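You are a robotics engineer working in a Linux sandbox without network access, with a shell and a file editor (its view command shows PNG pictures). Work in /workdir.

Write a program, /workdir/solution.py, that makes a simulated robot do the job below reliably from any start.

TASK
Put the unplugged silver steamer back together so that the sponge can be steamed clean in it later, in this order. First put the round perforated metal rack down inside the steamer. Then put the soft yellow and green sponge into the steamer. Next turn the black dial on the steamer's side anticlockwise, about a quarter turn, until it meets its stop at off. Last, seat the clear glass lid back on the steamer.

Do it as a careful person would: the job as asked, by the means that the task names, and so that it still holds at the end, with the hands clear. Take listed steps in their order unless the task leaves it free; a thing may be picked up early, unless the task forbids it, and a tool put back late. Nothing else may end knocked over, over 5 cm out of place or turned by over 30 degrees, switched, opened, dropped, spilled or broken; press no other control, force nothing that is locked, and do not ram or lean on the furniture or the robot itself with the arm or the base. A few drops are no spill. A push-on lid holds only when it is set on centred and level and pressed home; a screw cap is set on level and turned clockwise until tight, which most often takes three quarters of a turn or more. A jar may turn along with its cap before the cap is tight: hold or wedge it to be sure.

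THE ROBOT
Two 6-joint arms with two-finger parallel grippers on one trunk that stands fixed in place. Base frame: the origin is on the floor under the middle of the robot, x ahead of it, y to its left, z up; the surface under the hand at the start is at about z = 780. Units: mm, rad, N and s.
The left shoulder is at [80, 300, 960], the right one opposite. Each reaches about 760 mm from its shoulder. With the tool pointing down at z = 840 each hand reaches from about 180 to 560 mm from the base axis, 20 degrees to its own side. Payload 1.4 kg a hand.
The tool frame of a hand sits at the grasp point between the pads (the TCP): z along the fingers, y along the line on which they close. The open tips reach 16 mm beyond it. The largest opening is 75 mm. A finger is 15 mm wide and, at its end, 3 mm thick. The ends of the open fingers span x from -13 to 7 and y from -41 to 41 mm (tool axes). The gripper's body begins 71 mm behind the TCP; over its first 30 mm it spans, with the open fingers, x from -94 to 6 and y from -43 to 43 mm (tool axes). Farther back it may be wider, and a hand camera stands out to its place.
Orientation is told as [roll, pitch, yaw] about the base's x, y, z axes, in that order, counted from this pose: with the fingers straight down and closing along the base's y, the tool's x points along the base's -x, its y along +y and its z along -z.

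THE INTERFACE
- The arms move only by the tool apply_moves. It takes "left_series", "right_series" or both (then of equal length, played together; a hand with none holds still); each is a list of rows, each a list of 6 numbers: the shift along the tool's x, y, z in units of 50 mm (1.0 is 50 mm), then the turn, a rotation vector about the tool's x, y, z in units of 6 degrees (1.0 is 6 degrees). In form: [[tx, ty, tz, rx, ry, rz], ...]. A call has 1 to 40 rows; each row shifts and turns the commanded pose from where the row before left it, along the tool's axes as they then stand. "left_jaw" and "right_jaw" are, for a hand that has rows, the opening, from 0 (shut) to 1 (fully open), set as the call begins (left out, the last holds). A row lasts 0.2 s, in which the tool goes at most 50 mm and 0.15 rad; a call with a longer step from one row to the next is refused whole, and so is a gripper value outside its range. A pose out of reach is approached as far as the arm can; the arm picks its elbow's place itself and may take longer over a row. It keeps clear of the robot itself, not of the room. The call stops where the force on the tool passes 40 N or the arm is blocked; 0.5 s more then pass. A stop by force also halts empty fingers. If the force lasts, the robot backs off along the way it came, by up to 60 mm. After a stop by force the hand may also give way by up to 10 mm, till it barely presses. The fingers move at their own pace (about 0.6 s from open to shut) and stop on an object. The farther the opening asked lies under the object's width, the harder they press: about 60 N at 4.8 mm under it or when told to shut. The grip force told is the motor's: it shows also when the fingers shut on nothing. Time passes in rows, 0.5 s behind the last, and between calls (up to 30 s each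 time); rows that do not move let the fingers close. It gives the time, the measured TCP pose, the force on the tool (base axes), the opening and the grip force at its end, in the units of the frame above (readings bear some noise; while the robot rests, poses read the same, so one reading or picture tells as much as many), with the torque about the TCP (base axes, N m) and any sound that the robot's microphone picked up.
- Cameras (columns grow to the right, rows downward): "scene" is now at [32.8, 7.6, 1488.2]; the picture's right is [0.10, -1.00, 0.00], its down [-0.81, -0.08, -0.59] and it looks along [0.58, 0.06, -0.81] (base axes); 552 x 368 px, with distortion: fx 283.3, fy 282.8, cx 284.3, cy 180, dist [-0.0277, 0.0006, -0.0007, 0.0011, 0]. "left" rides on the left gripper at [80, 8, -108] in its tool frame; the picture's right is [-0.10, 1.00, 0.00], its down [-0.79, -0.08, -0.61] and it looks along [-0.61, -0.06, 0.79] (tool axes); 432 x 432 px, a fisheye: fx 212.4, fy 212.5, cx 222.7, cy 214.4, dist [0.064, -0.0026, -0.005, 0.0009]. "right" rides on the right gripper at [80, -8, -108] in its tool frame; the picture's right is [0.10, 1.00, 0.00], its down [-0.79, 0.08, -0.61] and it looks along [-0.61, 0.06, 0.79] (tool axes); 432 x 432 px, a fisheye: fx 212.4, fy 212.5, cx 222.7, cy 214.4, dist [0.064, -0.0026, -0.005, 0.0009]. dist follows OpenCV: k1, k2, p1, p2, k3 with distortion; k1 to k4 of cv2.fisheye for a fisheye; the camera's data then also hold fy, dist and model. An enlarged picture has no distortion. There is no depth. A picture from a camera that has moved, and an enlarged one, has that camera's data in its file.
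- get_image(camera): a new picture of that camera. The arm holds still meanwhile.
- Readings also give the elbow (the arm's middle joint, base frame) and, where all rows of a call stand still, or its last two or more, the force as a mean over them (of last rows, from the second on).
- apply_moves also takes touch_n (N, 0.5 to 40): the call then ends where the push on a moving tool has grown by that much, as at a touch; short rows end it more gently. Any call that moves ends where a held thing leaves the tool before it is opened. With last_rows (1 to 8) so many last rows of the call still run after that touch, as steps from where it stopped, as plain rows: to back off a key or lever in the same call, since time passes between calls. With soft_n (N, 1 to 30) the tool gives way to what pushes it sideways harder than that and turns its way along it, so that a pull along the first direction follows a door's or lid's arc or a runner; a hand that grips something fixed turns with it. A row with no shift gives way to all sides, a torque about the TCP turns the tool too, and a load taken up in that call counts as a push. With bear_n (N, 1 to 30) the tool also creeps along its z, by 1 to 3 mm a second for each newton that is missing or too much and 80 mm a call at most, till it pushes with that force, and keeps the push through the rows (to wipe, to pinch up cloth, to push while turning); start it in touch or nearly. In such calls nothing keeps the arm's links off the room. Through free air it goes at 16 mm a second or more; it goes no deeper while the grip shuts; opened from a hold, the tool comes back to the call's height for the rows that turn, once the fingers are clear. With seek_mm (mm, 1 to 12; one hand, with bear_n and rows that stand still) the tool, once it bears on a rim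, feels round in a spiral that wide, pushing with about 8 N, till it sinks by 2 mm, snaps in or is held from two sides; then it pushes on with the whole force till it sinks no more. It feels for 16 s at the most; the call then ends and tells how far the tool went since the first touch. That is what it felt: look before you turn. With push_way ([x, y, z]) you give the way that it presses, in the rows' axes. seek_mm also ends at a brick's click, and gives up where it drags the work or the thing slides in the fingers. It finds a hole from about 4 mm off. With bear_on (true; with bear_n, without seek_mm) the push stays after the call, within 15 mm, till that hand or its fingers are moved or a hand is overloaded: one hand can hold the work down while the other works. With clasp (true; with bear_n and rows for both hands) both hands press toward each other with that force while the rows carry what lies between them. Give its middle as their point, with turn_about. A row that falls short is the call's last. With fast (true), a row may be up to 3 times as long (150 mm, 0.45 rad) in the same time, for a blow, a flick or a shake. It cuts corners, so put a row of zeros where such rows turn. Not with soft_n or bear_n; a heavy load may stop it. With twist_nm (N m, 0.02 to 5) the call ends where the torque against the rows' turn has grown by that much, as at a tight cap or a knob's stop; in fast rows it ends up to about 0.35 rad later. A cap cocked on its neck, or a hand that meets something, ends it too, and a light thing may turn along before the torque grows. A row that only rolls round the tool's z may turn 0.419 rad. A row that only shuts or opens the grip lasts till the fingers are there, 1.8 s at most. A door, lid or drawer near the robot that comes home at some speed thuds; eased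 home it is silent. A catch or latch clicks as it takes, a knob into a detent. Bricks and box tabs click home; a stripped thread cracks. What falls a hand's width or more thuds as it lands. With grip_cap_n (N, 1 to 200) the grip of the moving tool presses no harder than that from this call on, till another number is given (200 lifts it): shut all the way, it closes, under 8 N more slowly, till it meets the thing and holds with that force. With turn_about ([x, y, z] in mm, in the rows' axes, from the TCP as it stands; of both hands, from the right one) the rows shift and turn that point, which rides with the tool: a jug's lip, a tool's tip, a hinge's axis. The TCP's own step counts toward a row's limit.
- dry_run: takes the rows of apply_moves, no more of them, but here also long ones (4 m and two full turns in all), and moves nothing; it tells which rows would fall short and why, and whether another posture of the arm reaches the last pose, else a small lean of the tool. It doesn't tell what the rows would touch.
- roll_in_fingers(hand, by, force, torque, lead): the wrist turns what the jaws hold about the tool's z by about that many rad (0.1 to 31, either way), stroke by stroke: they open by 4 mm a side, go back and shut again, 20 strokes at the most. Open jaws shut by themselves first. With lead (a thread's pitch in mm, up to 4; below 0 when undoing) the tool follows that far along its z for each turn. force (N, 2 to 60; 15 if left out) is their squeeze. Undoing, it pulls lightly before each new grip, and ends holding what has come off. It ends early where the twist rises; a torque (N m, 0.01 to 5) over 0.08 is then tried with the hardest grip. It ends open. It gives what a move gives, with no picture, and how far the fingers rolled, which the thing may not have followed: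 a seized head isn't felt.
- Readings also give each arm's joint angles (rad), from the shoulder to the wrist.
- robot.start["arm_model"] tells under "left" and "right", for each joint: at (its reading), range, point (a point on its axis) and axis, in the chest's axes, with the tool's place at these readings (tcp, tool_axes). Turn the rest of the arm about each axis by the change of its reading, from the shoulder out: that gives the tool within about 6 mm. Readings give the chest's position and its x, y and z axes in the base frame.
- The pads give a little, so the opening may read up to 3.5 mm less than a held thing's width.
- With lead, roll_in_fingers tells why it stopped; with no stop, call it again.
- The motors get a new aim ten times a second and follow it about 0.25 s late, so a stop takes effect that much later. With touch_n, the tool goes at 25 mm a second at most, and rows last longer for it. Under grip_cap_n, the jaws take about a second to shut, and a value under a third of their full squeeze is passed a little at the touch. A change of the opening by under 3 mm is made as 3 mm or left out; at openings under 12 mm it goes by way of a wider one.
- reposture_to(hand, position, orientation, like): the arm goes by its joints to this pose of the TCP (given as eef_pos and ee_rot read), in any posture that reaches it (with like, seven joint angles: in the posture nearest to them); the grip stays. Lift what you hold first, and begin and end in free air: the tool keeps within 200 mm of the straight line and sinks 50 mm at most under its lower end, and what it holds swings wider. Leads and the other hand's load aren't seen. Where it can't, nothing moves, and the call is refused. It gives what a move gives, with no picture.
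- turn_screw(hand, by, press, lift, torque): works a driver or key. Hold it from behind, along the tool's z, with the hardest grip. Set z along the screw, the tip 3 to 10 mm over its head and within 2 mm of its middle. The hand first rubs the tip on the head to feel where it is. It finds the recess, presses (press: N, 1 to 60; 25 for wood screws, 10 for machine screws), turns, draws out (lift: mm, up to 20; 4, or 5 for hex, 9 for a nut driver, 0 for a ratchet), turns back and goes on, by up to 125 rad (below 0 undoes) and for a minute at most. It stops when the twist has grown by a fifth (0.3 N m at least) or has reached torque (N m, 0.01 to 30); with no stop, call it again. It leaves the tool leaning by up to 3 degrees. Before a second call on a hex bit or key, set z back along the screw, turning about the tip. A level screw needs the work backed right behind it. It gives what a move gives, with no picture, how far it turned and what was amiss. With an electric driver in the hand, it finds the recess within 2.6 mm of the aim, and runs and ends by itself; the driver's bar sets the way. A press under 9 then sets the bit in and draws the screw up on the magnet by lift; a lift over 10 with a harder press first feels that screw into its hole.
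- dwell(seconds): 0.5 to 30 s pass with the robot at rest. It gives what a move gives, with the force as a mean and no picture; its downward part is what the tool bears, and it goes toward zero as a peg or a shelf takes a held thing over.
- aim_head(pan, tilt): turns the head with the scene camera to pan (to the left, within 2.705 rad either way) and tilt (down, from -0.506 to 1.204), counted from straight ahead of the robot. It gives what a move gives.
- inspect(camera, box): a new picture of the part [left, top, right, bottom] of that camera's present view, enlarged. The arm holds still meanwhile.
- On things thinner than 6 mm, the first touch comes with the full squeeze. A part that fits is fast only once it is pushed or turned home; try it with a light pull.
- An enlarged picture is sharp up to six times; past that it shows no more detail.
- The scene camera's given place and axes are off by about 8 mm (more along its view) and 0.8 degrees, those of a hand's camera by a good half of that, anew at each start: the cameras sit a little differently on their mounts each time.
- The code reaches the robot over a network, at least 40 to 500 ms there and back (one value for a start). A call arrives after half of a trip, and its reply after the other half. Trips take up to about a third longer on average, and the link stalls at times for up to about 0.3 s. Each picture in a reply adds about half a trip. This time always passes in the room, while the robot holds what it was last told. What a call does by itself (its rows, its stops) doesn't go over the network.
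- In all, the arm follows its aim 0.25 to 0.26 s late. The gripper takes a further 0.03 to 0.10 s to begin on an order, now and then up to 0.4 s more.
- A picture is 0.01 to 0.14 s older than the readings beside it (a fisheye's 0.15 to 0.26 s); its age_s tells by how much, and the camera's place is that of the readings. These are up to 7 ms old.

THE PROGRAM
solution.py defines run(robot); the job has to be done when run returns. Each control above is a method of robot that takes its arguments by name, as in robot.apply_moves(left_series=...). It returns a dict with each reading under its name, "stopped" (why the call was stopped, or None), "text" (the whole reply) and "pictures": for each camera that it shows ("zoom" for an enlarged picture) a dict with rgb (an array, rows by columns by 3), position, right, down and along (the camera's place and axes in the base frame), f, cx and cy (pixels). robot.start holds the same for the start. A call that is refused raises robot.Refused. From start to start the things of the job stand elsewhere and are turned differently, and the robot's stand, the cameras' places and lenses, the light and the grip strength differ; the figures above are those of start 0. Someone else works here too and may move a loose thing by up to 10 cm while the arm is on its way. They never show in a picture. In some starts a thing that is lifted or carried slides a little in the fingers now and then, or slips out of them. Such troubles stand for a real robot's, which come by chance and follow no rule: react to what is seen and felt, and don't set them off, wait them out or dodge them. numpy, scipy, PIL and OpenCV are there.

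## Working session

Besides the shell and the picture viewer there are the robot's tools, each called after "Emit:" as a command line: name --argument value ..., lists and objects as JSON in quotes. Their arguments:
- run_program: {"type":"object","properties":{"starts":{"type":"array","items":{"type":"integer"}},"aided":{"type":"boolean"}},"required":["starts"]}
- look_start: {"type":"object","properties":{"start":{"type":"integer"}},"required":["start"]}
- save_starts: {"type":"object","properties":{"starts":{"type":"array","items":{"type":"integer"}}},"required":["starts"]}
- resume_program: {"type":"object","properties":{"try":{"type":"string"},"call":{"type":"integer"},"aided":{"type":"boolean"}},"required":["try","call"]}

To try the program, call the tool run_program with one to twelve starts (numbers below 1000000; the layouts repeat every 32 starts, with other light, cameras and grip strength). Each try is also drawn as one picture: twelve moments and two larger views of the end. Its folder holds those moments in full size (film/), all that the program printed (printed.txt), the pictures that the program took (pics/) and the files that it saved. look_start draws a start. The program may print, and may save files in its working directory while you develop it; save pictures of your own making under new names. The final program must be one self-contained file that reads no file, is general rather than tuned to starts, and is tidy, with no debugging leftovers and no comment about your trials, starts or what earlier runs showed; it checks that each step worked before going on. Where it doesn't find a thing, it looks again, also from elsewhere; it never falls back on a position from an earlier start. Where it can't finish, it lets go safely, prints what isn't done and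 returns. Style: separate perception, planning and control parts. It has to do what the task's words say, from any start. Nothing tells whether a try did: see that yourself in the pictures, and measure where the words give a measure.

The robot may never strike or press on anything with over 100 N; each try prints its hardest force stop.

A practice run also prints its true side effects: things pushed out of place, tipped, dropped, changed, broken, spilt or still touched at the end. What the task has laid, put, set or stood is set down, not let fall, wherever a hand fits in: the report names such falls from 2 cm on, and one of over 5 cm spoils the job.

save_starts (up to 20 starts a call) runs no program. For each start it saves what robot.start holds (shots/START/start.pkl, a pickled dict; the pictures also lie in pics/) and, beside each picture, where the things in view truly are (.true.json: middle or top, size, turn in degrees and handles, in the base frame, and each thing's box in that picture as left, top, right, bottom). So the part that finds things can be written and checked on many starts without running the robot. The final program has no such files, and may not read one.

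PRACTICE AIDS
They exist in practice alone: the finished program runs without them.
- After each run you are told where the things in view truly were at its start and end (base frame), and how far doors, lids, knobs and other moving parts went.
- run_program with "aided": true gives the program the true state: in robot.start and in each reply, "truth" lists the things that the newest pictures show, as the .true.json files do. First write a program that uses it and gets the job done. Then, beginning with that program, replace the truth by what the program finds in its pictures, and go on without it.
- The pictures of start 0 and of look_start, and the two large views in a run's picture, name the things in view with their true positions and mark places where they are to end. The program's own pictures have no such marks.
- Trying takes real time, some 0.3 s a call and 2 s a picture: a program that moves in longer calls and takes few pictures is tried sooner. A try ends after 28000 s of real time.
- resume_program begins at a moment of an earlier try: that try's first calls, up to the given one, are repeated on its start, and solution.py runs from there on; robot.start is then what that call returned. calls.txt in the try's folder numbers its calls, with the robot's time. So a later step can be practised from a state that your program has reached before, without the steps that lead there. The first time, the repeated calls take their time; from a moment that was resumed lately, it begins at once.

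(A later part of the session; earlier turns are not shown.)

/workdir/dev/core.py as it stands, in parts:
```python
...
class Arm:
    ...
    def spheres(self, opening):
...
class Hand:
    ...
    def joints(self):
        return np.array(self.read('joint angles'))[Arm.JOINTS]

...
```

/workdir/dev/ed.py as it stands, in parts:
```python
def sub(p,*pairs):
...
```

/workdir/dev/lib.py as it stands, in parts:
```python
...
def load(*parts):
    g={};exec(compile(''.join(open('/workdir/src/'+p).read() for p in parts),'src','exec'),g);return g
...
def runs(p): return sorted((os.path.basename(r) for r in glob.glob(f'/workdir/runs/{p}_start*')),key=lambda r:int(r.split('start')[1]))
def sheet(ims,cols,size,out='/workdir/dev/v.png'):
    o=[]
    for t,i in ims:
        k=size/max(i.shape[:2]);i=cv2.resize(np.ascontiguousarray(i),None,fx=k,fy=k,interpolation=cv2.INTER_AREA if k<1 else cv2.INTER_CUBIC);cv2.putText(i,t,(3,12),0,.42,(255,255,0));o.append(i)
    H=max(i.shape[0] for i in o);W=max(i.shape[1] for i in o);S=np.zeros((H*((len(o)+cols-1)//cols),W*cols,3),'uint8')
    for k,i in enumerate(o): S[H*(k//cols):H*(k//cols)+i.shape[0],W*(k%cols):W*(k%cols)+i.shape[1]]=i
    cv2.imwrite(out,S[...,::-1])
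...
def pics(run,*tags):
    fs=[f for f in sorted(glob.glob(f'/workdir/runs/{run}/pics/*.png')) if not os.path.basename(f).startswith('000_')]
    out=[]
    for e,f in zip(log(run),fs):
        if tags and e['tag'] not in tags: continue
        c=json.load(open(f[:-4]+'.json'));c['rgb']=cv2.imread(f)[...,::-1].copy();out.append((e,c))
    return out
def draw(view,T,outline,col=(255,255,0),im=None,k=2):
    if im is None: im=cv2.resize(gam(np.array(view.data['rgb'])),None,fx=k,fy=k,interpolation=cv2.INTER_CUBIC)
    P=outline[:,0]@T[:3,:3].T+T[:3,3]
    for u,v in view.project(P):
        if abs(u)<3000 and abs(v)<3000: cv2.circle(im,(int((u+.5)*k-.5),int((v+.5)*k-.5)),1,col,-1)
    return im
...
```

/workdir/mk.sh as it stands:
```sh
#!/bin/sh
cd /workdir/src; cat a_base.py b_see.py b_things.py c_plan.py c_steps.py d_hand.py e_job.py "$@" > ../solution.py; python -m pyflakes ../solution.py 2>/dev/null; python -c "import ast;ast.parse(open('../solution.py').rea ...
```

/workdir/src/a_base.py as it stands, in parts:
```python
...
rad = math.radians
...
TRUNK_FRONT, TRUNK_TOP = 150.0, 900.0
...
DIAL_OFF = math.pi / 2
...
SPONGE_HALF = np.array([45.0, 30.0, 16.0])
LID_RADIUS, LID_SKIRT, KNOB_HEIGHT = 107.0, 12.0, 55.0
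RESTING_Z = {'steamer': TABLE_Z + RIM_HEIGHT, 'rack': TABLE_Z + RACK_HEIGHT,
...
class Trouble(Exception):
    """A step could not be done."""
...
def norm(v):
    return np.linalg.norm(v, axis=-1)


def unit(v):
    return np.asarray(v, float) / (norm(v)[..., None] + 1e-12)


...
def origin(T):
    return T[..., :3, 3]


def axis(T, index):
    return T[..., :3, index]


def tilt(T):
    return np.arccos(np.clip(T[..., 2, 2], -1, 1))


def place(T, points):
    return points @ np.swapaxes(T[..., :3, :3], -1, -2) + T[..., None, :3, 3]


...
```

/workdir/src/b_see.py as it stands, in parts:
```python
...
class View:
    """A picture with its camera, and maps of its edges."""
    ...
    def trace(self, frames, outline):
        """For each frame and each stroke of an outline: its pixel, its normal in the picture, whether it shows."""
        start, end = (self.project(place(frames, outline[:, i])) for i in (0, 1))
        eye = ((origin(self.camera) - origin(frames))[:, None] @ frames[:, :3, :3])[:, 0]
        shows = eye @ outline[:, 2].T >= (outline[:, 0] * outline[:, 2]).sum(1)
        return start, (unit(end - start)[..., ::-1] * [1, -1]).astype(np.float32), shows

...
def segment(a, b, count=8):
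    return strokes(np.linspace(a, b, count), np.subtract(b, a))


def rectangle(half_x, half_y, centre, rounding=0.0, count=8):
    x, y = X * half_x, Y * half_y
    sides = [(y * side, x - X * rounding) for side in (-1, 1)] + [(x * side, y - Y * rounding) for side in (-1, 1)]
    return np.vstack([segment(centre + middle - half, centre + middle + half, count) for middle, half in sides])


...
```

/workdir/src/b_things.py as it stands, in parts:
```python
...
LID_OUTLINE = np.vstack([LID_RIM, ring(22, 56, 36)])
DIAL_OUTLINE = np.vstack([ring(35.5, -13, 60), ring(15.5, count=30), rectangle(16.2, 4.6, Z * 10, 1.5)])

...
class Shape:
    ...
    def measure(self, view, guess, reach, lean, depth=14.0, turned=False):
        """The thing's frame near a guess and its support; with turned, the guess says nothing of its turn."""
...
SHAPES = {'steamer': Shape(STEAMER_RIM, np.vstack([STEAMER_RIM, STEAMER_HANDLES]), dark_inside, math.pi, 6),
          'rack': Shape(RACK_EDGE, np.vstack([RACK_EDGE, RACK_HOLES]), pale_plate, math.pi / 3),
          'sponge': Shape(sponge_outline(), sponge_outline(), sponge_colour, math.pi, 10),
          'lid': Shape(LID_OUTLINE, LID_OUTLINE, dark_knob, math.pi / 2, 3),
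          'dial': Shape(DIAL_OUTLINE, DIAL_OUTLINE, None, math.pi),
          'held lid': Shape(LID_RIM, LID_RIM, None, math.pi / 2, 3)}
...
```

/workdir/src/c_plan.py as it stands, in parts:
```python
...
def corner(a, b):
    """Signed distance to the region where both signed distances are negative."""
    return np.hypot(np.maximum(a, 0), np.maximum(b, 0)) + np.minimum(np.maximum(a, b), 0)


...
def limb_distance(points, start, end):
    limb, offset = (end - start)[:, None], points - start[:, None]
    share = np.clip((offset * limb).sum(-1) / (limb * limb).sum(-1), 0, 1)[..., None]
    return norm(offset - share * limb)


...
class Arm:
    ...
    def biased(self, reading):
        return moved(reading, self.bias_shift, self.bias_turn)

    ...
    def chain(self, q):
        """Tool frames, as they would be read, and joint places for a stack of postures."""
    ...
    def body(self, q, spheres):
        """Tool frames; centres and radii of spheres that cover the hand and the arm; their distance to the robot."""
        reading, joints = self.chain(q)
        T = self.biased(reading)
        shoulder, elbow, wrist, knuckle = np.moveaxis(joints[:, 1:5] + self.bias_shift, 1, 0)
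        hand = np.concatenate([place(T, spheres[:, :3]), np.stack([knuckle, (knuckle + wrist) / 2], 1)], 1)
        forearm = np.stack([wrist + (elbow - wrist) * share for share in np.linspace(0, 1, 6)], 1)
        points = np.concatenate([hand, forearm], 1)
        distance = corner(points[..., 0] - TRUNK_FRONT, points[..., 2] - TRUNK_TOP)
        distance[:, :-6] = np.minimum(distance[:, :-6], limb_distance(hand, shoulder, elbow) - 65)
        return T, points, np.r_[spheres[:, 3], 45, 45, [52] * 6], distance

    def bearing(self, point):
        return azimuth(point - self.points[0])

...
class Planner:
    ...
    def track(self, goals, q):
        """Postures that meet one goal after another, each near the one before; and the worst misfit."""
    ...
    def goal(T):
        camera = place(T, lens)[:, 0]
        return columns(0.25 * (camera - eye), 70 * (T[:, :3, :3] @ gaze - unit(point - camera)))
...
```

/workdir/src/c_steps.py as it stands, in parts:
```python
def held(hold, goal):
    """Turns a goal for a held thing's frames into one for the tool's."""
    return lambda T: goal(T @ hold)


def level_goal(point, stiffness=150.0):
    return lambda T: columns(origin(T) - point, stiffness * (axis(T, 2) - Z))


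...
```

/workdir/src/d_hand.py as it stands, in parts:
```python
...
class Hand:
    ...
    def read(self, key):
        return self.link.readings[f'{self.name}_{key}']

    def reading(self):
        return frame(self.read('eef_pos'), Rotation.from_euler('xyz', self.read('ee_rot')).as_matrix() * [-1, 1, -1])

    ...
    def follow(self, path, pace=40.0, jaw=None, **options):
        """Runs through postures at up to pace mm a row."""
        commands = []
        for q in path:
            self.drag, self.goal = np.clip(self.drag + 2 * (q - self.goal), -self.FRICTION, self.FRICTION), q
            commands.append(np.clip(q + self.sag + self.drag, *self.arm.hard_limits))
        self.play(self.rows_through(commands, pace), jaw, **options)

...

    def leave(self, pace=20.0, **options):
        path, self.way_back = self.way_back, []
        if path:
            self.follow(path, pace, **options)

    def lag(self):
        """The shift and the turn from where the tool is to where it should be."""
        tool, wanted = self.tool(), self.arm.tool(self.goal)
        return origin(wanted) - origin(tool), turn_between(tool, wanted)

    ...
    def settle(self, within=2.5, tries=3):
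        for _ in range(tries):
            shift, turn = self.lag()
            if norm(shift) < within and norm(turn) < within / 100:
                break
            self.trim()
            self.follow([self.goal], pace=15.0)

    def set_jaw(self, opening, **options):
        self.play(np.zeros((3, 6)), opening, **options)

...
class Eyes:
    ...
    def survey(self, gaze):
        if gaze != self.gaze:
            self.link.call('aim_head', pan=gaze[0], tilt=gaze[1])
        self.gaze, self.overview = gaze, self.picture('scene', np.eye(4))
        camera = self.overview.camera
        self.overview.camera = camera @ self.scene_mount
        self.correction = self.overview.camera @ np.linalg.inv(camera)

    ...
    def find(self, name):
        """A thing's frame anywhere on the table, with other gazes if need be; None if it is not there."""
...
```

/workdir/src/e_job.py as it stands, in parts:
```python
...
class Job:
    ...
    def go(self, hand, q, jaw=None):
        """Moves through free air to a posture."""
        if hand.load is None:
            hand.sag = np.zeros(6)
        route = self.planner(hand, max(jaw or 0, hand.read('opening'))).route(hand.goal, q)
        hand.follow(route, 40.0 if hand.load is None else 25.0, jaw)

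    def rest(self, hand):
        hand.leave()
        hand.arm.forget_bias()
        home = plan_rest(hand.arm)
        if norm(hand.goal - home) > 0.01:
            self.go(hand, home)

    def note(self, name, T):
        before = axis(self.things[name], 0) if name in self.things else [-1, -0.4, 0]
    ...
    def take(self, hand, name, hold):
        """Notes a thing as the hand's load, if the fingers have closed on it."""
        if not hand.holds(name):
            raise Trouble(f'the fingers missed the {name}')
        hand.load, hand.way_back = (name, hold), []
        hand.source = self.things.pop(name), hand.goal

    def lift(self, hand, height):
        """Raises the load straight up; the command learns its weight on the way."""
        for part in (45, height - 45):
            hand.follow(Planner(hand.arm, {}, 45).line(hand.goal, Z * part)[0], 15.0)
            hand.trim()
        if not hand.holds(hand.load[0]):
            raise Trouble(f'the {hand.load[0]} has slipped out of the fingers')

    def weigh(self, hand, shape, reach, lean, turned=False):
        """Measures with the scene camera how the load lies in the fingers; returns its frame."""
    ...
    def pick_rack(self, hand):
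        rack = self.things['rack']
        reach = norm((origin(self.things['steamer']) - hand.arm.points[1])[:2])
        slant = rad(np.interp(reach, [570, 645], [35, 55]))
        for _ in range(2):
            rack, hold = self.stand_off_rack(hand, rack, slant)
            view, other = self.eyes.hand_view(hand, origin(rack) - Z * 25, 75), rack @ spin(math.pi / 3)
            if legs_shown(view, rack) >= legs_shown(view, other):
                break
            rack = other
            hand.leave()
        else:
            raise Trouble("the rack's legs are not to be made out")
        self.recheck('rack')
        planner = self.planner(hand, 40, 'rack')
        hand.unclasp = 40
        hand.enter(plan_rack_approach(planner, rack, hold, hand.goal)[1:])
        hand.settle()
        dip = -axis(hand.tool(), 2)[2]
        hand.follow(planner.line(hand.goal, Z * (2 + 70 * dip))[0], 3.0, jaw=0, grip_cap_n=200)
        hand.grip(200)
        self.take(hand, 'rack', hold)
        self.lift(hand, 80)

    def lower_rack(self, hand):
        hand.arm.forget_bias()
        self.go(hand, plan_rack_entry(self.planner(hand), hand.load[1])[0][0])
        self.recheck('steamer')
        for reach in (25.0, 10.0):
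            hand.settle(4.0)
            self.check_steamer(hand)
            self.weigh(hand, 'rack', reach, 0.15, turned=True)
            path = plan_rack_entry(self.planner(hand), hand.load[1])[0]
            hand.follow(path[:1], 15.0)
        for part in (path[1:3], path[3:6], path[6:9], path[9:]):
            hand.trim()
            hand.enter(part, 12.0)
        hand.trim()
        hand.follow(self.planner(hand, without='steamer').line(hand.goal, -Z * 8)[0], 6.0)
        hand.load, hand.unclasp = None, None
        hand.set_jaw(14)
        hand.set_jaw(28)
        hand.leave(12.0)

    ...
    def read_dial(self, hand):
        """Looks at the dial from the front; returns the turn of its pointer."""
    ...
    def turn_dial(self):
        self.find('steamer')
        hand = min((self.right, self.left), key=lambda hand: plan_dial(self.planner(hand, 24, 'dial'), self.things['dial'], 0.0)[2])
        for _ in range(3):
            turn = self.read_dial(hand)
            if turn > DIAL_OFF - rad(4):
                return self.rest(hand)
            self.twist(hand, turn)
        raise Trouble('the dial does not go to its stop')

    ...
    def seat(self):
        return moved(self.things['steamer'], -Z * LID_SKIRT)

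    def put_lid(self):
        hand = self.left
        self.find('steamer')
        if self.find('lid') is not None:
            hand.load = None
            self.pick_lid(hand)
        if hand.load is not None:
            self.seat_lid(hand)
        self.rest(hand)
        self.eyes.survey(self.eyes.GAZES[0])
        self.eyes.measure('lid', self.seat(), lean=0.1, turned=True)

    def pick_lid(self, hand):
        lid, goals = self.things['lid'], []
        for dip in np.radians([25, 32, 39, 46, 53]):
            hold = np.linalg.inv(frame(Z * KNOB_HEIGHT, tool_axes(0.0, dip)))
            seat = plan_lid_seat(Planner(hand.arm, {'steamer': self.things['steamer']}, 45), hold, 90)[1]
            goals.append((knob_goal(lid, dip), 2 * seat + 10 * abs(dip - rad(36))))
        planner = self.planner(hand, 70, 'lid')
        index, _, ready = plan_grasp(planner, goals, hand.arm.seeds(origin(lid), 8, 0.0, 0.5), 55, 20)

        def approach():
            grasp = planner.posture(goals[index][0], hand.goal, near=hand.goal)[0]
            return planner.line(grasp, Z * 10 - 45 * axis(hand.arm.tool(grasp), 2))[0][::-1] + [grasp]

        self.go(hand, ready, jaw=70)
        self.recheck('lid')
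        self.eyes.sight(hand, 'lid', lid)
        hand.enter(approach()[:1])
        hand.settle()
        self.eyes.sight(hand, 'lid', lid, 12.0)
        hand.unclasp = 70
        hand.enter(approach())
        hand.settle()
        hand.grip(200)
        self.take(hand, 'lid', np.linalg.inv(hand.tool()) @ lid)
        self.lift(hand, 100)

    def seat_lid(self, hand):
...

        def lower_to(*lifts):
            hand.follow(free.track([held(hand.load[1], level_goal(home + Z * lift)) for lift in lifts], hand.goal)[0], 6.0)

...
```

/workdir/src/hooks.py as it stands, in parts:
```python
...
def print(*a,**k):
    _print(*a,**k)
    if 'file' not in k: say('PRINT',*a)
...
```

View /workdir/dev/v.png

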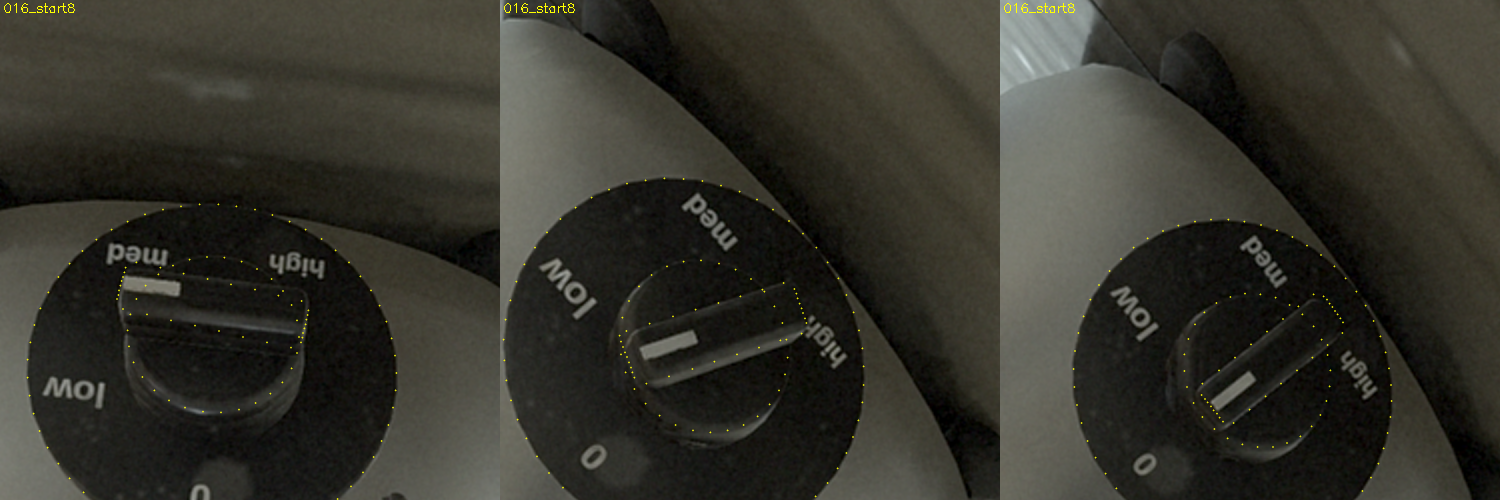

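```bash
cd /workdir/dev; python - <<'E'
from ed import sub
sub('a_base.py',("107.0, 12.0, 55.0","107.0, 6.5, 55.0"))
sub('b_things.py',("rectangle(16.2, 4.6, Z * 10, 1.5)])","rectangle(16.2, 4.6, Z * 10, 1.5),\n                          *(segment([7, y, 10], [16, y, 10], 10) for y in (-1.2, 1.2))])"))
sub('c_plan.py',(("        T = self.biased(reading)\n        shoulder","    def bearing("),'''        shoulder, elbow, wrist, knuckle = np.moveaxis(joints[:, 1:5], 1, 0)
        forearm = [wrist + (elbow - wrist) * share for share in np.linspace(0, 1, 6)]
        limbs = np.stack([knuckle, (knuckle + wrist) / 2, *forearm], 1)
        own = np.concatenate([place(reading, spheres[:, :3]), limbs], 1)
        distance = corner(own[..., 0] - TRUNK_FRONT, own[..., 2] - TRUNK_TOP)
        distance[:, :-6] = np.minimum(distance[:, :-6], limb_distance(own[:, :-6], shoulder, elbow) - 65)
        T = self.biased(reading)
        points = np.concatenate([place(T, spheres[:, :3]), limbs + self.bias_shift], 1)
        return T, points, np.r_[spheres[:, 3], 45, 45, [52] * 6], distance

'''))
sub('d_hand.py',(("    def leave(self","    def lag("),'''    def leave(self, pace=20.0):
        """Goes back out the way it came; where that falls short, it skips ahead on the way."""
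        while self.way_back:
            try:
                self.follow(self.way_back, pace)
                self.way_back = []
            except Trouble:
                gaps = norm(origin(self.arm.chain(np.array(self.way_back))[0] - self.reading()))
                if len(gaps) == 1 and gaps[0] > 25:
                    raise
                self.way_back = self.way_back[min(np.argmin(gaps) + 1, max(len(gaps) - 1, 1)):]

    def synchronise(self):
        """At rest and empty the arm is where it is commanded; a stop may have shifted that command."""
        if self.load is None and norm(self.lag()[0]) > 6:
            self.aim = self.aim @ np.linalg.inv(self.arm.chain(self.goal[None])[0][0]) @ self.reading()

'''))
sub('e_job.py',("            self.go(hand, home)\n","            self.go(hand, home)\n            hand.synchronise()\n"),
("        hand.load, hand.way_back = (name, hold), []\n        hand.source = self.things.pop(name), hand.goal\n","        hand.load, hand.source, hand.way_back = (name, hold), (hand.goal, hand.way_back), []\n        del self.things[name]\n"),
("    def lift(self, hand, height):","    def lift(self, hand):"),("for part in (45, height - 45):","for part in (45, 35):"),("self.lift(hand, 80)","self.lift(hand)"),("self.lift(hand, 100)","self.lift(hand)"),
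("        for _ in range(3):\n            turn = self.read_dial(hand)\n            if turn > DIAL_OFF - rad(4):","        for slack in (4, 4, 12, 12):\n            turn = self.read_dial(hand)\n            if turn > DIAL_OFF - rad(slack):"),
(("    def put_lid(self):","    def pick_lid("),'''    def is_seated(self, lid):
        return tilt(lid) < rad(1.1) and origin(lid - self.seat())[2] < 5

    def find_lid_on_steamer(self):
        self.eyes.survey(self.eyes.GAZES[0])
        lid = self.eyes.measure('lid', self.seat(), lean=0.08, turned=True)
        if lid is None:
            raise Trouble('the lid is not to be seen')
        self.things['lid'] = lid
        return lid

    def put_lid(self):
        hand = self.left
        if self.find('lid') is not None:
            hand.load = None
        if hand.load is not None or 'lid' in self.things:
            self.find('steamer')
        elif self.is_seated(self.find_lid_on_steamer()):
            return
        if hand.load is None:
            self.pick_lid(hand)
        self.seat_lid(hand)
        self.rest(hand)
        if not self.is_seated(self.find_lid_on_steamer()):
            raise Trouble('the lid is not down on its seat')

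'''),
(("        def lower_to(*lifts):","        hand.load, hand.unclasp = None, None\n        hand.set_jaw(70)"),'''        def bring_to(point):
            hand.follow(free.track([held(hand.load[1], level_goal(point))], hand.goal)[0], 6.0)

        for lift, reach, lean in ((35, 25.0, 0.17), (16, 10.0, 0.06), (12, 6.0, 0.04)):
            hand.settle(4.0, 2)
            self.weigh(hand, 'held lid', reach, lean, turned=reach > 20)
            bring_to(home + Z * lift)
        hand.settle(1.5)
        hand.way_back = [hand.goal]
        aim = home - Z * 2
        for _ in range(5):
            bring_to(aim)
            lid = self.weigh(hand, 'held lid', 8.0, 0.06)
            if self.is_seated(lid) and origin(lid)[2] < home[2] + 2.5:
                break
            aim = aim + (home - origin(lid) + 1.5 * unit(axis(lid, 2) * [1, 1, 0])) * [1, 1, 0.5]
        hand.sag, hand.way_back = np.zeros(6), []
        hand.follow([hand.goal], 6.0)
'''))
E
cd ..; ./mk.sh hooks.py x3.py; cat > dev/sm.py <<'E'
"""sm.py RUN : one-glance summary of each start from the traces"""
from lib import *
import re
for r in runs(sys.argv[1]):
    L=open(f'/workdir/runs/{r}/trace.txt').read().split('\n');last={};first={};step='';ev=[];tl=[]
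    for l in L:
        if l.startswith('====='): step=l.split()[1]
        m=re.match(r'\s+TRUE (\w+) c (\[.*?\])(.*)',l)
        if m:
            c=np.array(eval(m[2]));rest=dict(zip(m[3].split()[::2],map(float,m[3].split()[1::2])));n=m[1];last[n]=(c,rest);first.setdefault(n,(c,rest))
        if l.startswith('PRINT'): ev.append(l[6:90])
        if '!!' in l and 'click' not in l: ev.append(re.sub(r'\s+',' ',l)[:110])
        m=re.match(r'\s+rack_inside (\S+) .* tilt (\S+)',l)
        if m: tl.append('%s/%.0f(%s)'%(m[1][1:],float(m[2]),'%.0f'%last['rack'][1]['t']))
    S=last['steamer'][0]
    def rel(n): return '%s %s t%s'%(n,(last[n][0]-S*[1,1,0]).astype(int).tolist(),last[n][1].get('t','')) if n in last else n+' ?'
    print(r[9:],'pot',first['steamer'][0][:2].astype(int),'moved %.0f'%np.linalg.norm(S-first['steamer'][0]),rel('rack'),*tl,rel('sponge'),'dial',last.get('dial',(0,{}))[1].get('n'),rel('lid'))
    for e in ev[:int(sys.argv[2]) if len(sys.argv)>2 else 8]: print('      ',e)
E
python dev/sm.py 016 2>&1 | head
```

```text
1 pot [415 -40] moved 0 rack [1, -3, 865] t0.0 .70/44(45) .73/44(45) .93/0(0) sponge [-17, -12, 911] t dial 210.0 lid [5, -2, 1049] t2.0
3 pot [503   0] moved 2 rack [0, 1, 865] t0.0 .68/44(45) .74/44(45) .92/2(0) sponge [-13, 4, 911] t dial 209.8 lid [-1, -2, 1045] t0.0
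8 pot [468 -57] moved 47 rack [-1, 1, 865] t0.0 .75/44(45) .69/43(45) .92/1(0) sponge [-13, 0, 911] t dial 210.0 lid [-1, -2, 1045] t0.0
        !! 115 None [('left hand out of reach, approached as far as the arm can', "row 6 (row 6: the arm would meet t
       turn_dial: the left arm fell short: out of reach
        !! 117 None [('left hand out of reach, approached as far as the arm can', "row 2 (row 2: the arm would meet t
       turn_dial: the left arm fell short: out of reach
```

Emit:
run_program --starts '[0,2,4,5,6,7,9,13,17,25,28,29]' --aided true

```text
start 0: the program ran to its end; ended at 173 s after 85 calls; force stops 0; side effects: trivet is still touched; picture: runs/017_start0/film.png
truly, at the start (base frame, mm): steaming rack middle [671.0, -267.0, 810.0], turned -23.0 degrees; food steamer middle [607.0, 17.0, 900.0], turned -8.0 degrees; sponge middle [418.0, -193.0, 796.0]; food steamer heat dial middle [591.0, -97.0, 832.0], turned to 120.0 degrees (shut 210.0, open 0.0); food steamer lid middle [428.0, 296.0, 811.0], turned 19.0 degrees
truly, at the end (base frame, mm): steaming rack middle [196.0, -630.0, 932.0], turned -61.0 degrees; food steamer middle [607.0, 17.0, 900.0], turned -8.0 degrees; sponge middle [418.0, -193.0, 796.0]; food steamer heat dial middle [591.0, -97.0, 832.0], turned to 120.0 degrees (shut 210.0, open 0.0); food steamer lid middle [428.0, 296.0, 811.0], turned 19.0 degrees
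truly, parts that move: food steamer heat dial turns from 210 (shut) to 0 (open) degrees: 120 at the start, 120 to 120 on the way, 120 at the end
put_rack: the right hand does not see the steamer where it was
put_rack: the right hand does not see the steamer where it was
put_rack: the right hand does not see the steamer where it was
FAILED put_rack

start 2: the program ran to its end; ended at 342 s after 173 calls; force stops 0; side effects: sponge was dropped, not set down; sponge was let fall 8 cm into its place; picture: runs/017_start2/film.png
truly, at the start (base frame, mm): steaming rack middle [653.0, -278.0, 810.0], turned -110.0 degrees; food steamer middle [648.0, -15.0, 900.0], turned -86.0 degrees; sponge middle [390.0, -214.0, 796.0]; food steamer heat dial middle [533.0, -23.0, 832.0], turned to 120.0 degrees (shut 210.0, open 0.0); food steamer lid middle [419.0, 298.0, 811.0], turned 168.0 degrees
truly, at the end (base frame, mm): steaming rack middle [681.0, -293.0, 818.0], turned -160.0 degrees; food steamer middle [648.0, -15.0, 900.0], turned -86.0 degrees; food steamer heat dial middle [533.0, -24.0, 832.0], turned to 210.0 degrees (shut 210.0, open 0.0); food steamer lid middle [649.0, -15.0, 1045.0], turned 101.0 degrees
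truly, parts that move: food steamer heat dial turns from 210 (shut) to 0 (open) degrees: 120 at the start, 120 to 210 on the way, 210 at the end
put_rack: the right hand does not see the rack where it was
put_rack: the rack is not to be seen in the steamer
put_rack: the rack is not to be seen in the steamer
FAILED put_rack

start 4: the program ran to its end; ended at 153 s after 86 calls; force stops 0; side effects: trivet is still touched; picture: runs/017_start4/film.png
truly, at the start (base frame, mm): steaming rack middle [578.0, -312.0, 810.0], turned 88.0 degrees; food steamer middle [553.0, -50.0, 900.0], turned -90.0 degrees; sponge middle [312.0, -297.0, 796.0]; food steamer heat dial middle [438.0, -50.0, 832.0], turned to 120.0 degrees (shut 210.0, open 0.0); food steamer lid middle [487.0, 233.0, 811.0], turned 69.0 degrees; net mat middle [697.0, -592.0, 782.0], its own corners [[848.0, -730.0, 783.0], [851.0, -457.0, 781.0], [562.0, -439.0, 781.0], [543.0, -727.0, 782.0]], 100% lying open
truly, at the end (base frame, mm): steaming rack middle [200.0, -629.0, 929.0], turned 111.0 degrees; food steamer middle [553.0, -50.0, 900.0], turned -90.0 degrees; sponge middle [312.0, -297.0, 796.0]; food steamer heat dial middle [438.0, -50.0, 832.0], turned to 120.0 degrees (shut 210.0, open 0.0); food steamer lid middle [487.0, 233.0, 811.0], turned 69.0 degrees
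truly, parts that move: food steamer heat dial turns from 210 (shut) to 0 (open) degrees: 120 at the start, 120 to 120 on the way, 120 at the end
put_rack: the right hand does not see the steamer where it was
put_rack: the right hand does not see the steamer where it was
put_rack: the right hand does not see the steamer where it was
FAILED put_rack

start 5: the program ran to its end; ended at 603 s after 259 calls; force stops 0; side effects: sponge was let fall 2 cm into its place; picture: runs/017_start5/film.png
truly, at the start (base frame, mm): steaming rack middle [626.0, -222.0, 810.0], turned -30.0 degrees; food steamer middle [489.0, 51.0, 900.0], turned -14.0 degrees; sponge middle [434.0, -249.0, 796.0]; food steamer heat dial middle [462.0, -61.0, 832.0], turned to 120.0 degrees (shut 210.0, open 0.0); food steamer lid middle [386.0, 353.0, 811.0], turned -156.0 degrees; food steamer cord middle [696.0, 100.0, 789.0]; net mat middle [747.0, -492.0, 782.0], its own corners [[898.0, -630.0, 783.0], [901.0, -357.0, 781.0], [612.0, -339.0, 781.0], [593.0, -627.0, 782.0]], 100% lying open
truly, at the end (base frame, mm): food steamer middle [488.0, 49.0, 900.0], turned -15.0 degrees; food steamer heat dial middle [459.0, -62.0, 832.0], turned to 210.0 degrees (shut 210.0, open 0.0); food steamer lid middle [491.0, 49.0, 1045.0], turned -93.0 degrees
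truly, parts that move: food steamer heat dial turns from 210 (shut) to 0 (open) degrees: 120 at the start, 120 to 210 on the way, 210 at the end
put_rack: the right hand does not see the steamer where it was
put_rack: the right hand does not see the steamer where it was
put_lid: the lid is not down on its seat

start 6: the program ran to its end; ended at 331 s after 131 calls; force stops 0; side effects: sponge was dropped, not set down; sponge was let fall 6 cm into its place; picture: runs/017_start6/film.png
truly, at the start (base frame, mm): steaming rack middle [502.0, -279.0, 810.0], turned 86.0 degrees; food steamer middle [492.0, -13.0, 900.0], turned -99.0 degrees; sponge middle [319.0, -213.0, 796.0]; food steamer heat dial middle [378.0, 5.0, 832.0], turned to 120.0 degrees (shut 210.0, open 0.0); food steamer lid middle [488.0, 299.0, 811.0], turned -85.0 degrees; net mat middle [697.0, -542.0, 782.0], its own corners [[848.0, -680.0, 783.0], [851.0, -407.0, 781.0], [562.0, -389.0, 781.0], [543.0, -677.0, 782.0]], 100% lying open; food steamer plug middle [720.0, -80.0, 801.0], turned 90.0 degrees; raw flower cracker middle [828.0, 220.0, 786.0]
truly, at the end (base frame, mm): steaming rack middle [502.0, -279.0, 810.0], turned 86.0 degrees; food steamer middle [492.0, -13.0, 900.0], turned -99.0 degrees; food steamer heat dial middle [378.0, 5.0, 832.0], turned to 210.0 degrees (shut 210.0, open 0.0); food steamer lid middle [491.0, -12.0, 1045.0], turned -59.0 degrees
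truly, parts that move: food steamer heat dial turns from 210 (shut) to 0 (open) degrees: 120 at the start, 116.5 to 210 on the way, 210 at the end
put_rack: the right hand does not see the rack where it was
put_rack: the right hand does not see the rack where it was
put_rack: the right hand does not see the rack where it was
FAILED put_rack

start 7: the program ran to its end; ended at 394 s after 170 calls; force stops 0; side effects: none; picture: runs/017_start7/film.png
truly, at the start (base frame, mm): steaming rack middle [547.0, -332.0, 810.0], turned -7.0 degrees; food steamer middle [420.0, -73.0, 900.0], turned -8.0 degrees; sponge middle [352.0, -373.0, 796.0]; food steamer heat dial middle [405.0, -187.0, 832.0], turned to 120.0 degrees (shut 210.0, open 0.0); food steamer lid middle [405.0, 206.0, 811.0], turned -39.0 degrees; food steamer cord middle [624.0, -18.0, 789.0]
truly, at the end (base frame, mm): food steamer middle [420.0, -73.0, 900.0], turned -7.0 degrees; food steamer heat dial middle [405.0, -188.0, 832.0], turned to 210.0 degrees (shut 210.0, open 0.0); food steamer lid middle [418.0, -71.0, 1045.0], turned 1.0 degrees
truly, parts that move: food steamer heat dial turns from 210 (shut) to 0 (open) degrees: 120 at the start, 119.2 to 210 on the way, 210 at the end

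start 9: the program ran to its end; ended at 166 s after 90 calls; force stops 0; side effects: trivet is still touched; picture: runs/017_start9/film.png
truly, at the start (base frame, mm): steaming rack middle [581.0, -235.0, 810.0], turned -175.0 degrees; food steamer middle [530.0, 38.0, 900.0], turned -13.0 degrees; sponge middle [323.0, -331.0, 796.0]; food steamer heat dial middle [505.0, -75.0, 832.0], turned to 120.0 degrees (shut 210.0, open 0.0); food steamer lid middle [411.0, 318.0, 811.0], turned 84.0 degrees; food steamer cord middle [704.0, 78.0, 792.0]; net mat middle [697.0, -542.0, 782.0], its own corners [[848.0, -680.0, 783.0], [851.0, -407.0, 781.0], [562.0, -389.0, 781.0], [543.0, -677.0, 782.0]], 100% lying open; raw flower cracker middle [828.0, 220.0, 786.0]
truly, at the end (base frame, mm): steaming rack middle [198.0, -633.0, 934.0], turned 118.0 degrees; food steamer middle [530.0, 38.0, 900.0], turned -13.0 degrees; sponge middle [323.0, -331.0, 796.0]; food steamer heat dial middle [505.0, -75.0, 832.0], turned to 120.0 degrees (shut 210.0, open 0.0); food steamer lid middle [411.0, 318.0, 811.0], turned 84.0 degrees
truly, parts that move: food steamer heat dial turns from 210 (shut) to 0 (open) degrees: 120 at the start, 120 to 120 on the way, 120 at the end
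put_rack: the right hand does not see the steamer where it was
put_rack: the right hand does not see the steamer where it was
put_rack: the right hand does not see the steamer where it was
FAILED put_rack

start 13: the program ran to its end; ended at 489 s after 199 calls; force stops 0; side effects: sponge was let fall 2 cm into its place; picture: runs/017_start13/film.png
truly, at the start (base frame, mm): steaming rack middle [597.0, -358.0, 810.0], turned 84.0 degrees; food steamer middle [445.0, -47.0, 900.0], turned -142.0 degrees; sponge middle [321.0, -351.0, 796.0]; food steamer heat dial middle [375.0, 44.0, 832.0], turned to 120.0 degrees (shut 210.0, open 0.0); food steamer lid middle [374.0, 239.0, 811.0], turned -89.0 degrees; net mat middle [697.0, -592.0, 782.0], its own corners [[848.0, -730.0, 783.0], [851.0, -457.0, 781.0], [562.0, -439.0, 781.0], [543.0, -727.0, 782.0]], 100% lying open
truly, at the end (base frame, mm): food steamer middle [443.0, -48.0, 900.0], turned -141.0 degrees; food steamer heat dial middle [371.0, 42.0, 832.0], turned to 210.0 degrees (shut 210.0, open 0.0); food steamer lid middle [445.0, -45.0, 1045.0], turned -38.0 degrees
truly, parts that move: food steamer heat dial turns from 210 (shut) to 0 (open) degrees: 120 at the start, 115.2 to 210 on the way, 210 at the end
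turn_dial: the right arm fell short: stopped in row 3 (right hand): the arm was blocked (forearm on something outside); the commanded pose is now the measured one
turn_dial: the fingers missed the dial's bar
turn_dial: the right arm fell short: stopped in row 34 (right hand): the held thing left the tool; the commanded pose is now the measured one
FAILED turn_dial

start 17: the program ran to its end; ended at 175 s after 100 calls; force stops 0; side effects: trivet is still touched; trivet does not stay where it was left; picture: runs/017_start17/film.png
truly, at the start (base frame, mm): steaming rack middle [662.0, -306.0, 810.0], turned 3.0 degrees; food steamer middle [607.0, 11.0, 900.0], turned -90.0 degrees; sponge middle [509.0, -347.0, 796.0]; food steamer heat dial middle [492.0, 11.0, 832.0], turned to 120.0 degrees (shut 210.0, open 0.0); food steamer lid middle [494.0, 290.0, 811.0], turned 172.0 degrees
truly, at the end (base frame, mm): steaming rack middle [207.0, -598.0, 935.0], turned -57.0 degrees; food steamer middle [607.0, 11.0, 900.0], turned -90.0 degrees; sponge middle [509.0, -347.0, 796.0]; food steamer heat dial middle [492.0, 11.0, 832.0], turned to 120.0 degrees (shut 210.0, open 0.0); food steamer lid middle [494.0, 290.0, 811.0], turned 172.0 degrees
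truly, parts that move: food steamer heat dial turns from 210 (shut) to 0 (open) degrees: 120 at the start, 120 to 120 on the way, 120 at the end
put_rack: the right hand does not see the steamer where it was
put_rack: the right hand does not see the steamer where it was
put_rack: the right hand does not see the steamer where it was
FAILED put_rack

start 25: the program ran to its end; ended at 485 s after 192 calls; force stops 0; side effects: none; picture: runs/017_start25/film.png
truly, at the start (base frame, mm): steaming rack middle [527.0, -284.0, 810.0], turned 59.0 degrees; food steamer middle [503.0, 0.0, 900.0], turned -90.0 degrees; sponge middle [304.0, -359.0, 796.0]; food steamer heat dial middle [388.0, 0.0, 832.0], turned to 120.0 degrees (shut 210.0, open 0.0); food steamer lid middle [260.0, 238.0, 811.0], turned 84.0 degrees; net mat middle [647.0, -542.0, 782.0], its own corners [[798.0, -680.0, 783.0], [801.0, -407.0, 781.0], [512.0, -389.0, 781.0], [493.0, -677.0, 782.0]], 100% lying open; raw flower cracker middle [778.0, 220.0, 786.0]; raw flower cracker middle [759.0, 128.0, 786.0]; food steamer cord middle [715.0, 27.0, 793.0]; net mat middle [713.0, -600.0, 784.0], its own corners [[866.0, -735.0, 783.0], [848.0, -448.0, 782.0], [574.0, -452.0, 782.0], [566.0, -738.0, 785.0]], 100% lying open; net mat middle [723.0, -630.0, 782.0], its own corners [[865.0, -776.0, 782.0], [856.0, -474.0, 782.0], [594.0, -471.0, 781.0], [590.0, -785.0, 782.0]], 100% lying open
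truly, at the end (base frame, mm): food steamer middle [502.0, 1.0, 900.0], turned -91.0 degrees; food steamer heat dial middle [387.0, 2.0, 832.0], turned to 210.0 degrees (shut 210.0, open 0.0); food steamer lid middle [502.0, 1.0, 1045.0], turned 125.0 degrees
truly, parts that move: food steamer heat dial turns from 210 (shut) to 0 (open) degrees: 120 at the start, 118.2 to 210 on the way, 210 at the end
turn_dial: the left arm fell short: stopped in row 1 (left hand): the held thing left the tool; the commanded pose is now the measured one
put_lid: the left arm fell short: stopped in row 6 (left hand): the held thing left the tool; the commanded pose is now the measured one

start 28: the program ran to its end; ended at 380 s after 163 calls; force stops 0; side effects: sponge was let fall 3 cm into its place; picture: runs/017_start28/film.png
truly, at the start (base frame, mm): steaming rack middle [574.0, -294.0, 810.0], turned 91.0 degrees; food steamer middle [500.0, -27.0, 900.0], turned -83.0 degrees; sponge middle [280.0, -190.0, 796.0]; food steamer heat dial middle [385.0, -41.0, 832.0], turned to 120.0 degrees (shut 210.0, open 0.0); food steamer lid middle [546.0, 304.0, 811.0], turned 8.0 degrees; net mat middle [697.0, -542.0, 782.0], its own corners [[848.0, -680.0, 783.0], [851.0, -407.0, 781.0], [562.0, -389.0, 781.0], [543.0, -677.0, 782.0]], 100% lying open; raw flower cracker middle [828.0, 220.0, 786.0]
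truly, at the end (base frame, mm): food steamer middle [498.0, -27.0, 900.0], turned -84.0 degrees; food steamer heat dial middle [384.0, -38.0, 832.0], turned to 210.0 degrees (shut 210.0, open 0.0); food steamer lid middle [497.0, -26.0, 1045.0], turned 39.0 degrees
truly, parts that move: food steamer heat dial turns from 210 (shut) to 0 (open) degrees: 120 at the start, 119 to 210 on the way, 210 at the end

start 29: the program ran to its end; ended at 600 s after 273 calls; force stops 0; side effects: sponge was dropped, not set down; sponge was let fall 11 cm into its place; picture: runs/017_start29/film.png
truly, at the start (base frame, mm): steaming rack middle [689.0, -141.0, 810.0], turned 169.0 degrees; food steamer middle [653.0, 100.0, 900.0], turned -90.0 degrees; sponge middle [484.0, -241.0, 796.0]; food steamer heat dial middle [538.0, 100.0, 832.0], turned to 120.0 degrees (shut 210.0, open 0.0); food steamer lid middle [424.0, 396.0, 811.0], turned -60.0 degrees; net mat middle [797.0, -442.0, 782.0], its own corners [[948.0, -580.0, 783.0], [951.0, -307.0, 781.0], [662.0, -289.0, 781.0], [643.0, -577.0, 782.0]], 100% lying open
truly, at the end (base frame, mm): steaming rack middle [560.0, -13.0, 822.0], turned 66.0 degrees; food steamer middle [653.0, 100.0, 900.0], turned -90.0 degrees; sponge middle [516.0, -94.0, 827.0]; food steamer heat dial middle [537.0, 99.0, 832.0], turned to 210.0 degrees (shut 210.0, open 0.0); food steamer lid middle [652.0, 101.0, 1045.0], turned -125.0 degrees
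truly, parts that move: food steamer heat dial turns from 210 (shut) to 0 (open) degrees: 120 at the start, 119.6 to 210 on the way, 210 at the end
put_rack: the right arm fell short: stopped in row 14 (right hand): the arm was blocked; the commanded pose is now the measured one
put_rack: the rack is not to be seen in the steamer
put_rack: the rack is not to be seen in the steamer
FAILED put_rack
put_sponge: the sponge is not to be seen in the steamer
put_sponge: the sponge is not to be seen in the steamer
put_sponge: the sponge is not to be seen in the steamer
FAILED put_sponge
```

```bash
cd /workdir; python dev/sm.py 017 0; for s in 0 2 4 5 6 7 9 13 17 25 28 29; do echo "-- $s"; grep "fit .* sight" runs/017_start$s/trace.txt | awk '{printf "%s:%s:%s ", $1, substr($3,1,3),$5} END{print ""}'; done
```

```text
0 pot [607  17] moved 0 rack [-411, -647, 932] t89.0 sponge [-189, -210, 796] t dial 120.0 lid [-179, 279, 811] t0.0
2 pot [648 -15] moved 0 rack [33, -278, 818] t45.0 .03/7(45) .04/20(45) sponge [19, -2, 851] t dial 210.0 lid [1, 0, 1045] t0.0
4 pot [553 -50] moved 0 rack [-353, -579, 929] t87.0 sponge [-241, -247, 796] t dial 120.0 lid [-66, 283, 811] t0.0
5 pot [489  51] moved 2 rack [2, -2, 865] t0.0 .57/44(45) .93/3(0) sponge [6, 5, 911] t dial 210.0 lid [3, 0, 1045] t0.0
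6 pot [492 -13] moved 0 rack [10, -266, 810] t0.0 sponge [-10, 24, 851] t dial 210.0 lid [-1, 1, 1045] t0.0
7 pot [420 -73] moved 0 rack [0, -3, 865] t0.0 .78/45(45) .77/45(45) .94/2(0) sponge [-1, -15, 911] t dial 210.0 lid [-2, 2, 1045] t0.0
9 pot [530  38] moved 0 rack [-332, -671, 934] t89.0 sponge [-207, -369, 796] t dial 120.0 lid [-119, 280, 811] t0.0
13 pot [445 -47] moved 2 rack [2, -1, 865] t0.0 .73/44(45) .62/45(45) .91/0(0) sponge [-5, -1, 911] t dial 210.0 lid [2, 3, 1045] t0.0
17 pot [607  11] moved 0 rack [-400, -609, 935] t88.0 sponge [-98, -358, 796] t dial 120.0 lid [-113, 279, 811] t0.0
25 pot [503   0] moved 1 rack [-1, 0, 865] t0.0 .76/44(45) .72/44(45) .91/1(0) sponge [-19, -7, 911] t dial 210.0 lid [0, 0, 1045] t0.0
28 pot [500 -27] moved 2 rack [2, -3, 865] t0.0 .72/45(45) .70/46(45) .91/1(0) sponge [-9, -5, 911] t dial 210.0 lid [-1, 1, 1045] t0.0
29 pot [653 100] moved 0 rack [-93, -113, 822] t49.0 .02/19(52) .04/60(52) sponge [-137, -194, 827] t dial 210.0 lid [-1, 1, 1045] t0.0
-- 0
19:rac:0.46 33:ste:0.17 59:ste:0.17 83:ste:0.17 
-- 2
19:rac:0.53 30:rac:0.18 49:ste:0.34 71:ste:0.37 82:spo:0.71 84:spo:0.74 97:ste:0.31 107:ste:0.67 119:dia:0.58 122:dia:0.54 141:lid:0.29 143:lid:0.29 
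-- 4
19:rac:0.41 34:ste:0.24 56:ste:0.28 62:ste:0.26 85:ste:0.22 
-- 5
19:rac:0.43 35:ste:0.40 40:ste:0.25 64:ste:0.34 67:ste:0.27 91:ste:0.34 97:ste:0.29 110:ste:0.51 115:ste:0.39 122:ste:0.49 132:spo:0.66 134:spo:0.54 142:ste:0.41 151:ste:0.49 164:dia:0.58 167:dia:0.57 185:lid:0.37 187:lid:0.42 232:lid:0.40 234:lid:0.36 
-- 6
19:rac:0.31 27:rac:0.30 35:rac:0.31 44:spo:0.49 46:spo:0.53 54:ste:0.45 63:ste:0.47 75:dia:0.48 81:dia:0.48 103:lid:0.37 105:lid:0.30 
-- 7
19:rac:0.54 40:ste:0.27 43:ste:0.32 57:ste:0.46 64:ste:0.50 68:ste:0.52 74:ste:0.49 85:spo:0.75 87:spo:0.51 95:ste:0.27 104:ste:0.48 117:dia:0.59 120:dia:0.65 140:lid:0.35 142:lid:0.30 
-- 9
19:rac:0.54 26:rac:0.46 38:ste:0.26 61:ste:0.29 65:ste:0.22 88:ste:0.23 
-- 13
19:rac:0.51 32:ste:0.36 35:ste:0.34 49:ste:0.50 56:ste:0.47 60:ste:0.43 66:ste:0.43 77:spo:0.65 79:spo:0.68 87:ste:0.36 96:ste:0.47 109:dia:0.50 112:dia:0.49 129:dia:0.46 134:dia:0.54 151:dia:0.49 157:dia:0.50 173:lid:0.39 175:lid:0.42 
-- 17
19:rac:0.71 31:ste:0.30 37:ste:0.26 63:ste:0.37 69:ste:0.22 95:ste:0.36 98:ste:0.24 
-- 25
19:rac:0.51 26:rac:0.60 38:ste:0.37 42:ste:0.32 56:ste:0.47 61:ste:0.50 65:ste:0.48 71:ste:0.48 81:spo:0.68 83:spo:0.50 92:ste:0.42 102:ste:0.49 114:dia:0.63 118:dia:0.55 143:lid:0.35 145:lid:0.29 158:lid:0.35 160:lid:0.26 
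-- 28
19:rac:0.46 33:ste:0.44 38:ste:0.36 52:ste:0.47 58:ste:0.51 62:ste:0.51 68:ste:0.49 78:spo:0.64 80:spo:0.66 88:ste:0.38 98:ste:0.50 110:dia:0.49 114:dia:0.58 132:lid:0.34 135:lid:0.30 
-- 29
19:rac:0.50 26:rac:0.53 41:ste:0.57 47:ste:0.53 80:ste:0.60 86:ste:0.53 100:ste:0.40 121:ste:0.39 132:spo:0.73 135:spo:0.70 144:ste:0.54 153:ste:0.55 174:ste:0.58 196:ste:0.59 209:dia:0.59 212:dia:0.55 231:lid:0.25 234:lid:0.25 
```

```bash
cd /workdir/dev; python - <<'E'
from lib import *
globals().update(load('a_base.py','b_see.py','b_things.py'))
o=[]
for s,tag in ((0,'lower_rack'),(4,'lower_rack'),(9,'lower_rack'),(17,'lower_rack'),(5,'lower_rack'),(29,'lower_rack'),(2,'stand_off'),(6,'stand_off')):
    for e,c in pics(f'017_start{s}'):
        if tag in e['tag'] and 'sight' in e['tag']:
            v=View(c);v.camera=e['camera'];f=e['fits'][0]
            im=draw(v,f[2],SHAPES[f[0]].fine);o.append((f'{s} #{e["n"]} %.2f'%f[3],im));break
sheet(o,4,430)
E
```

```text
(no output)
```

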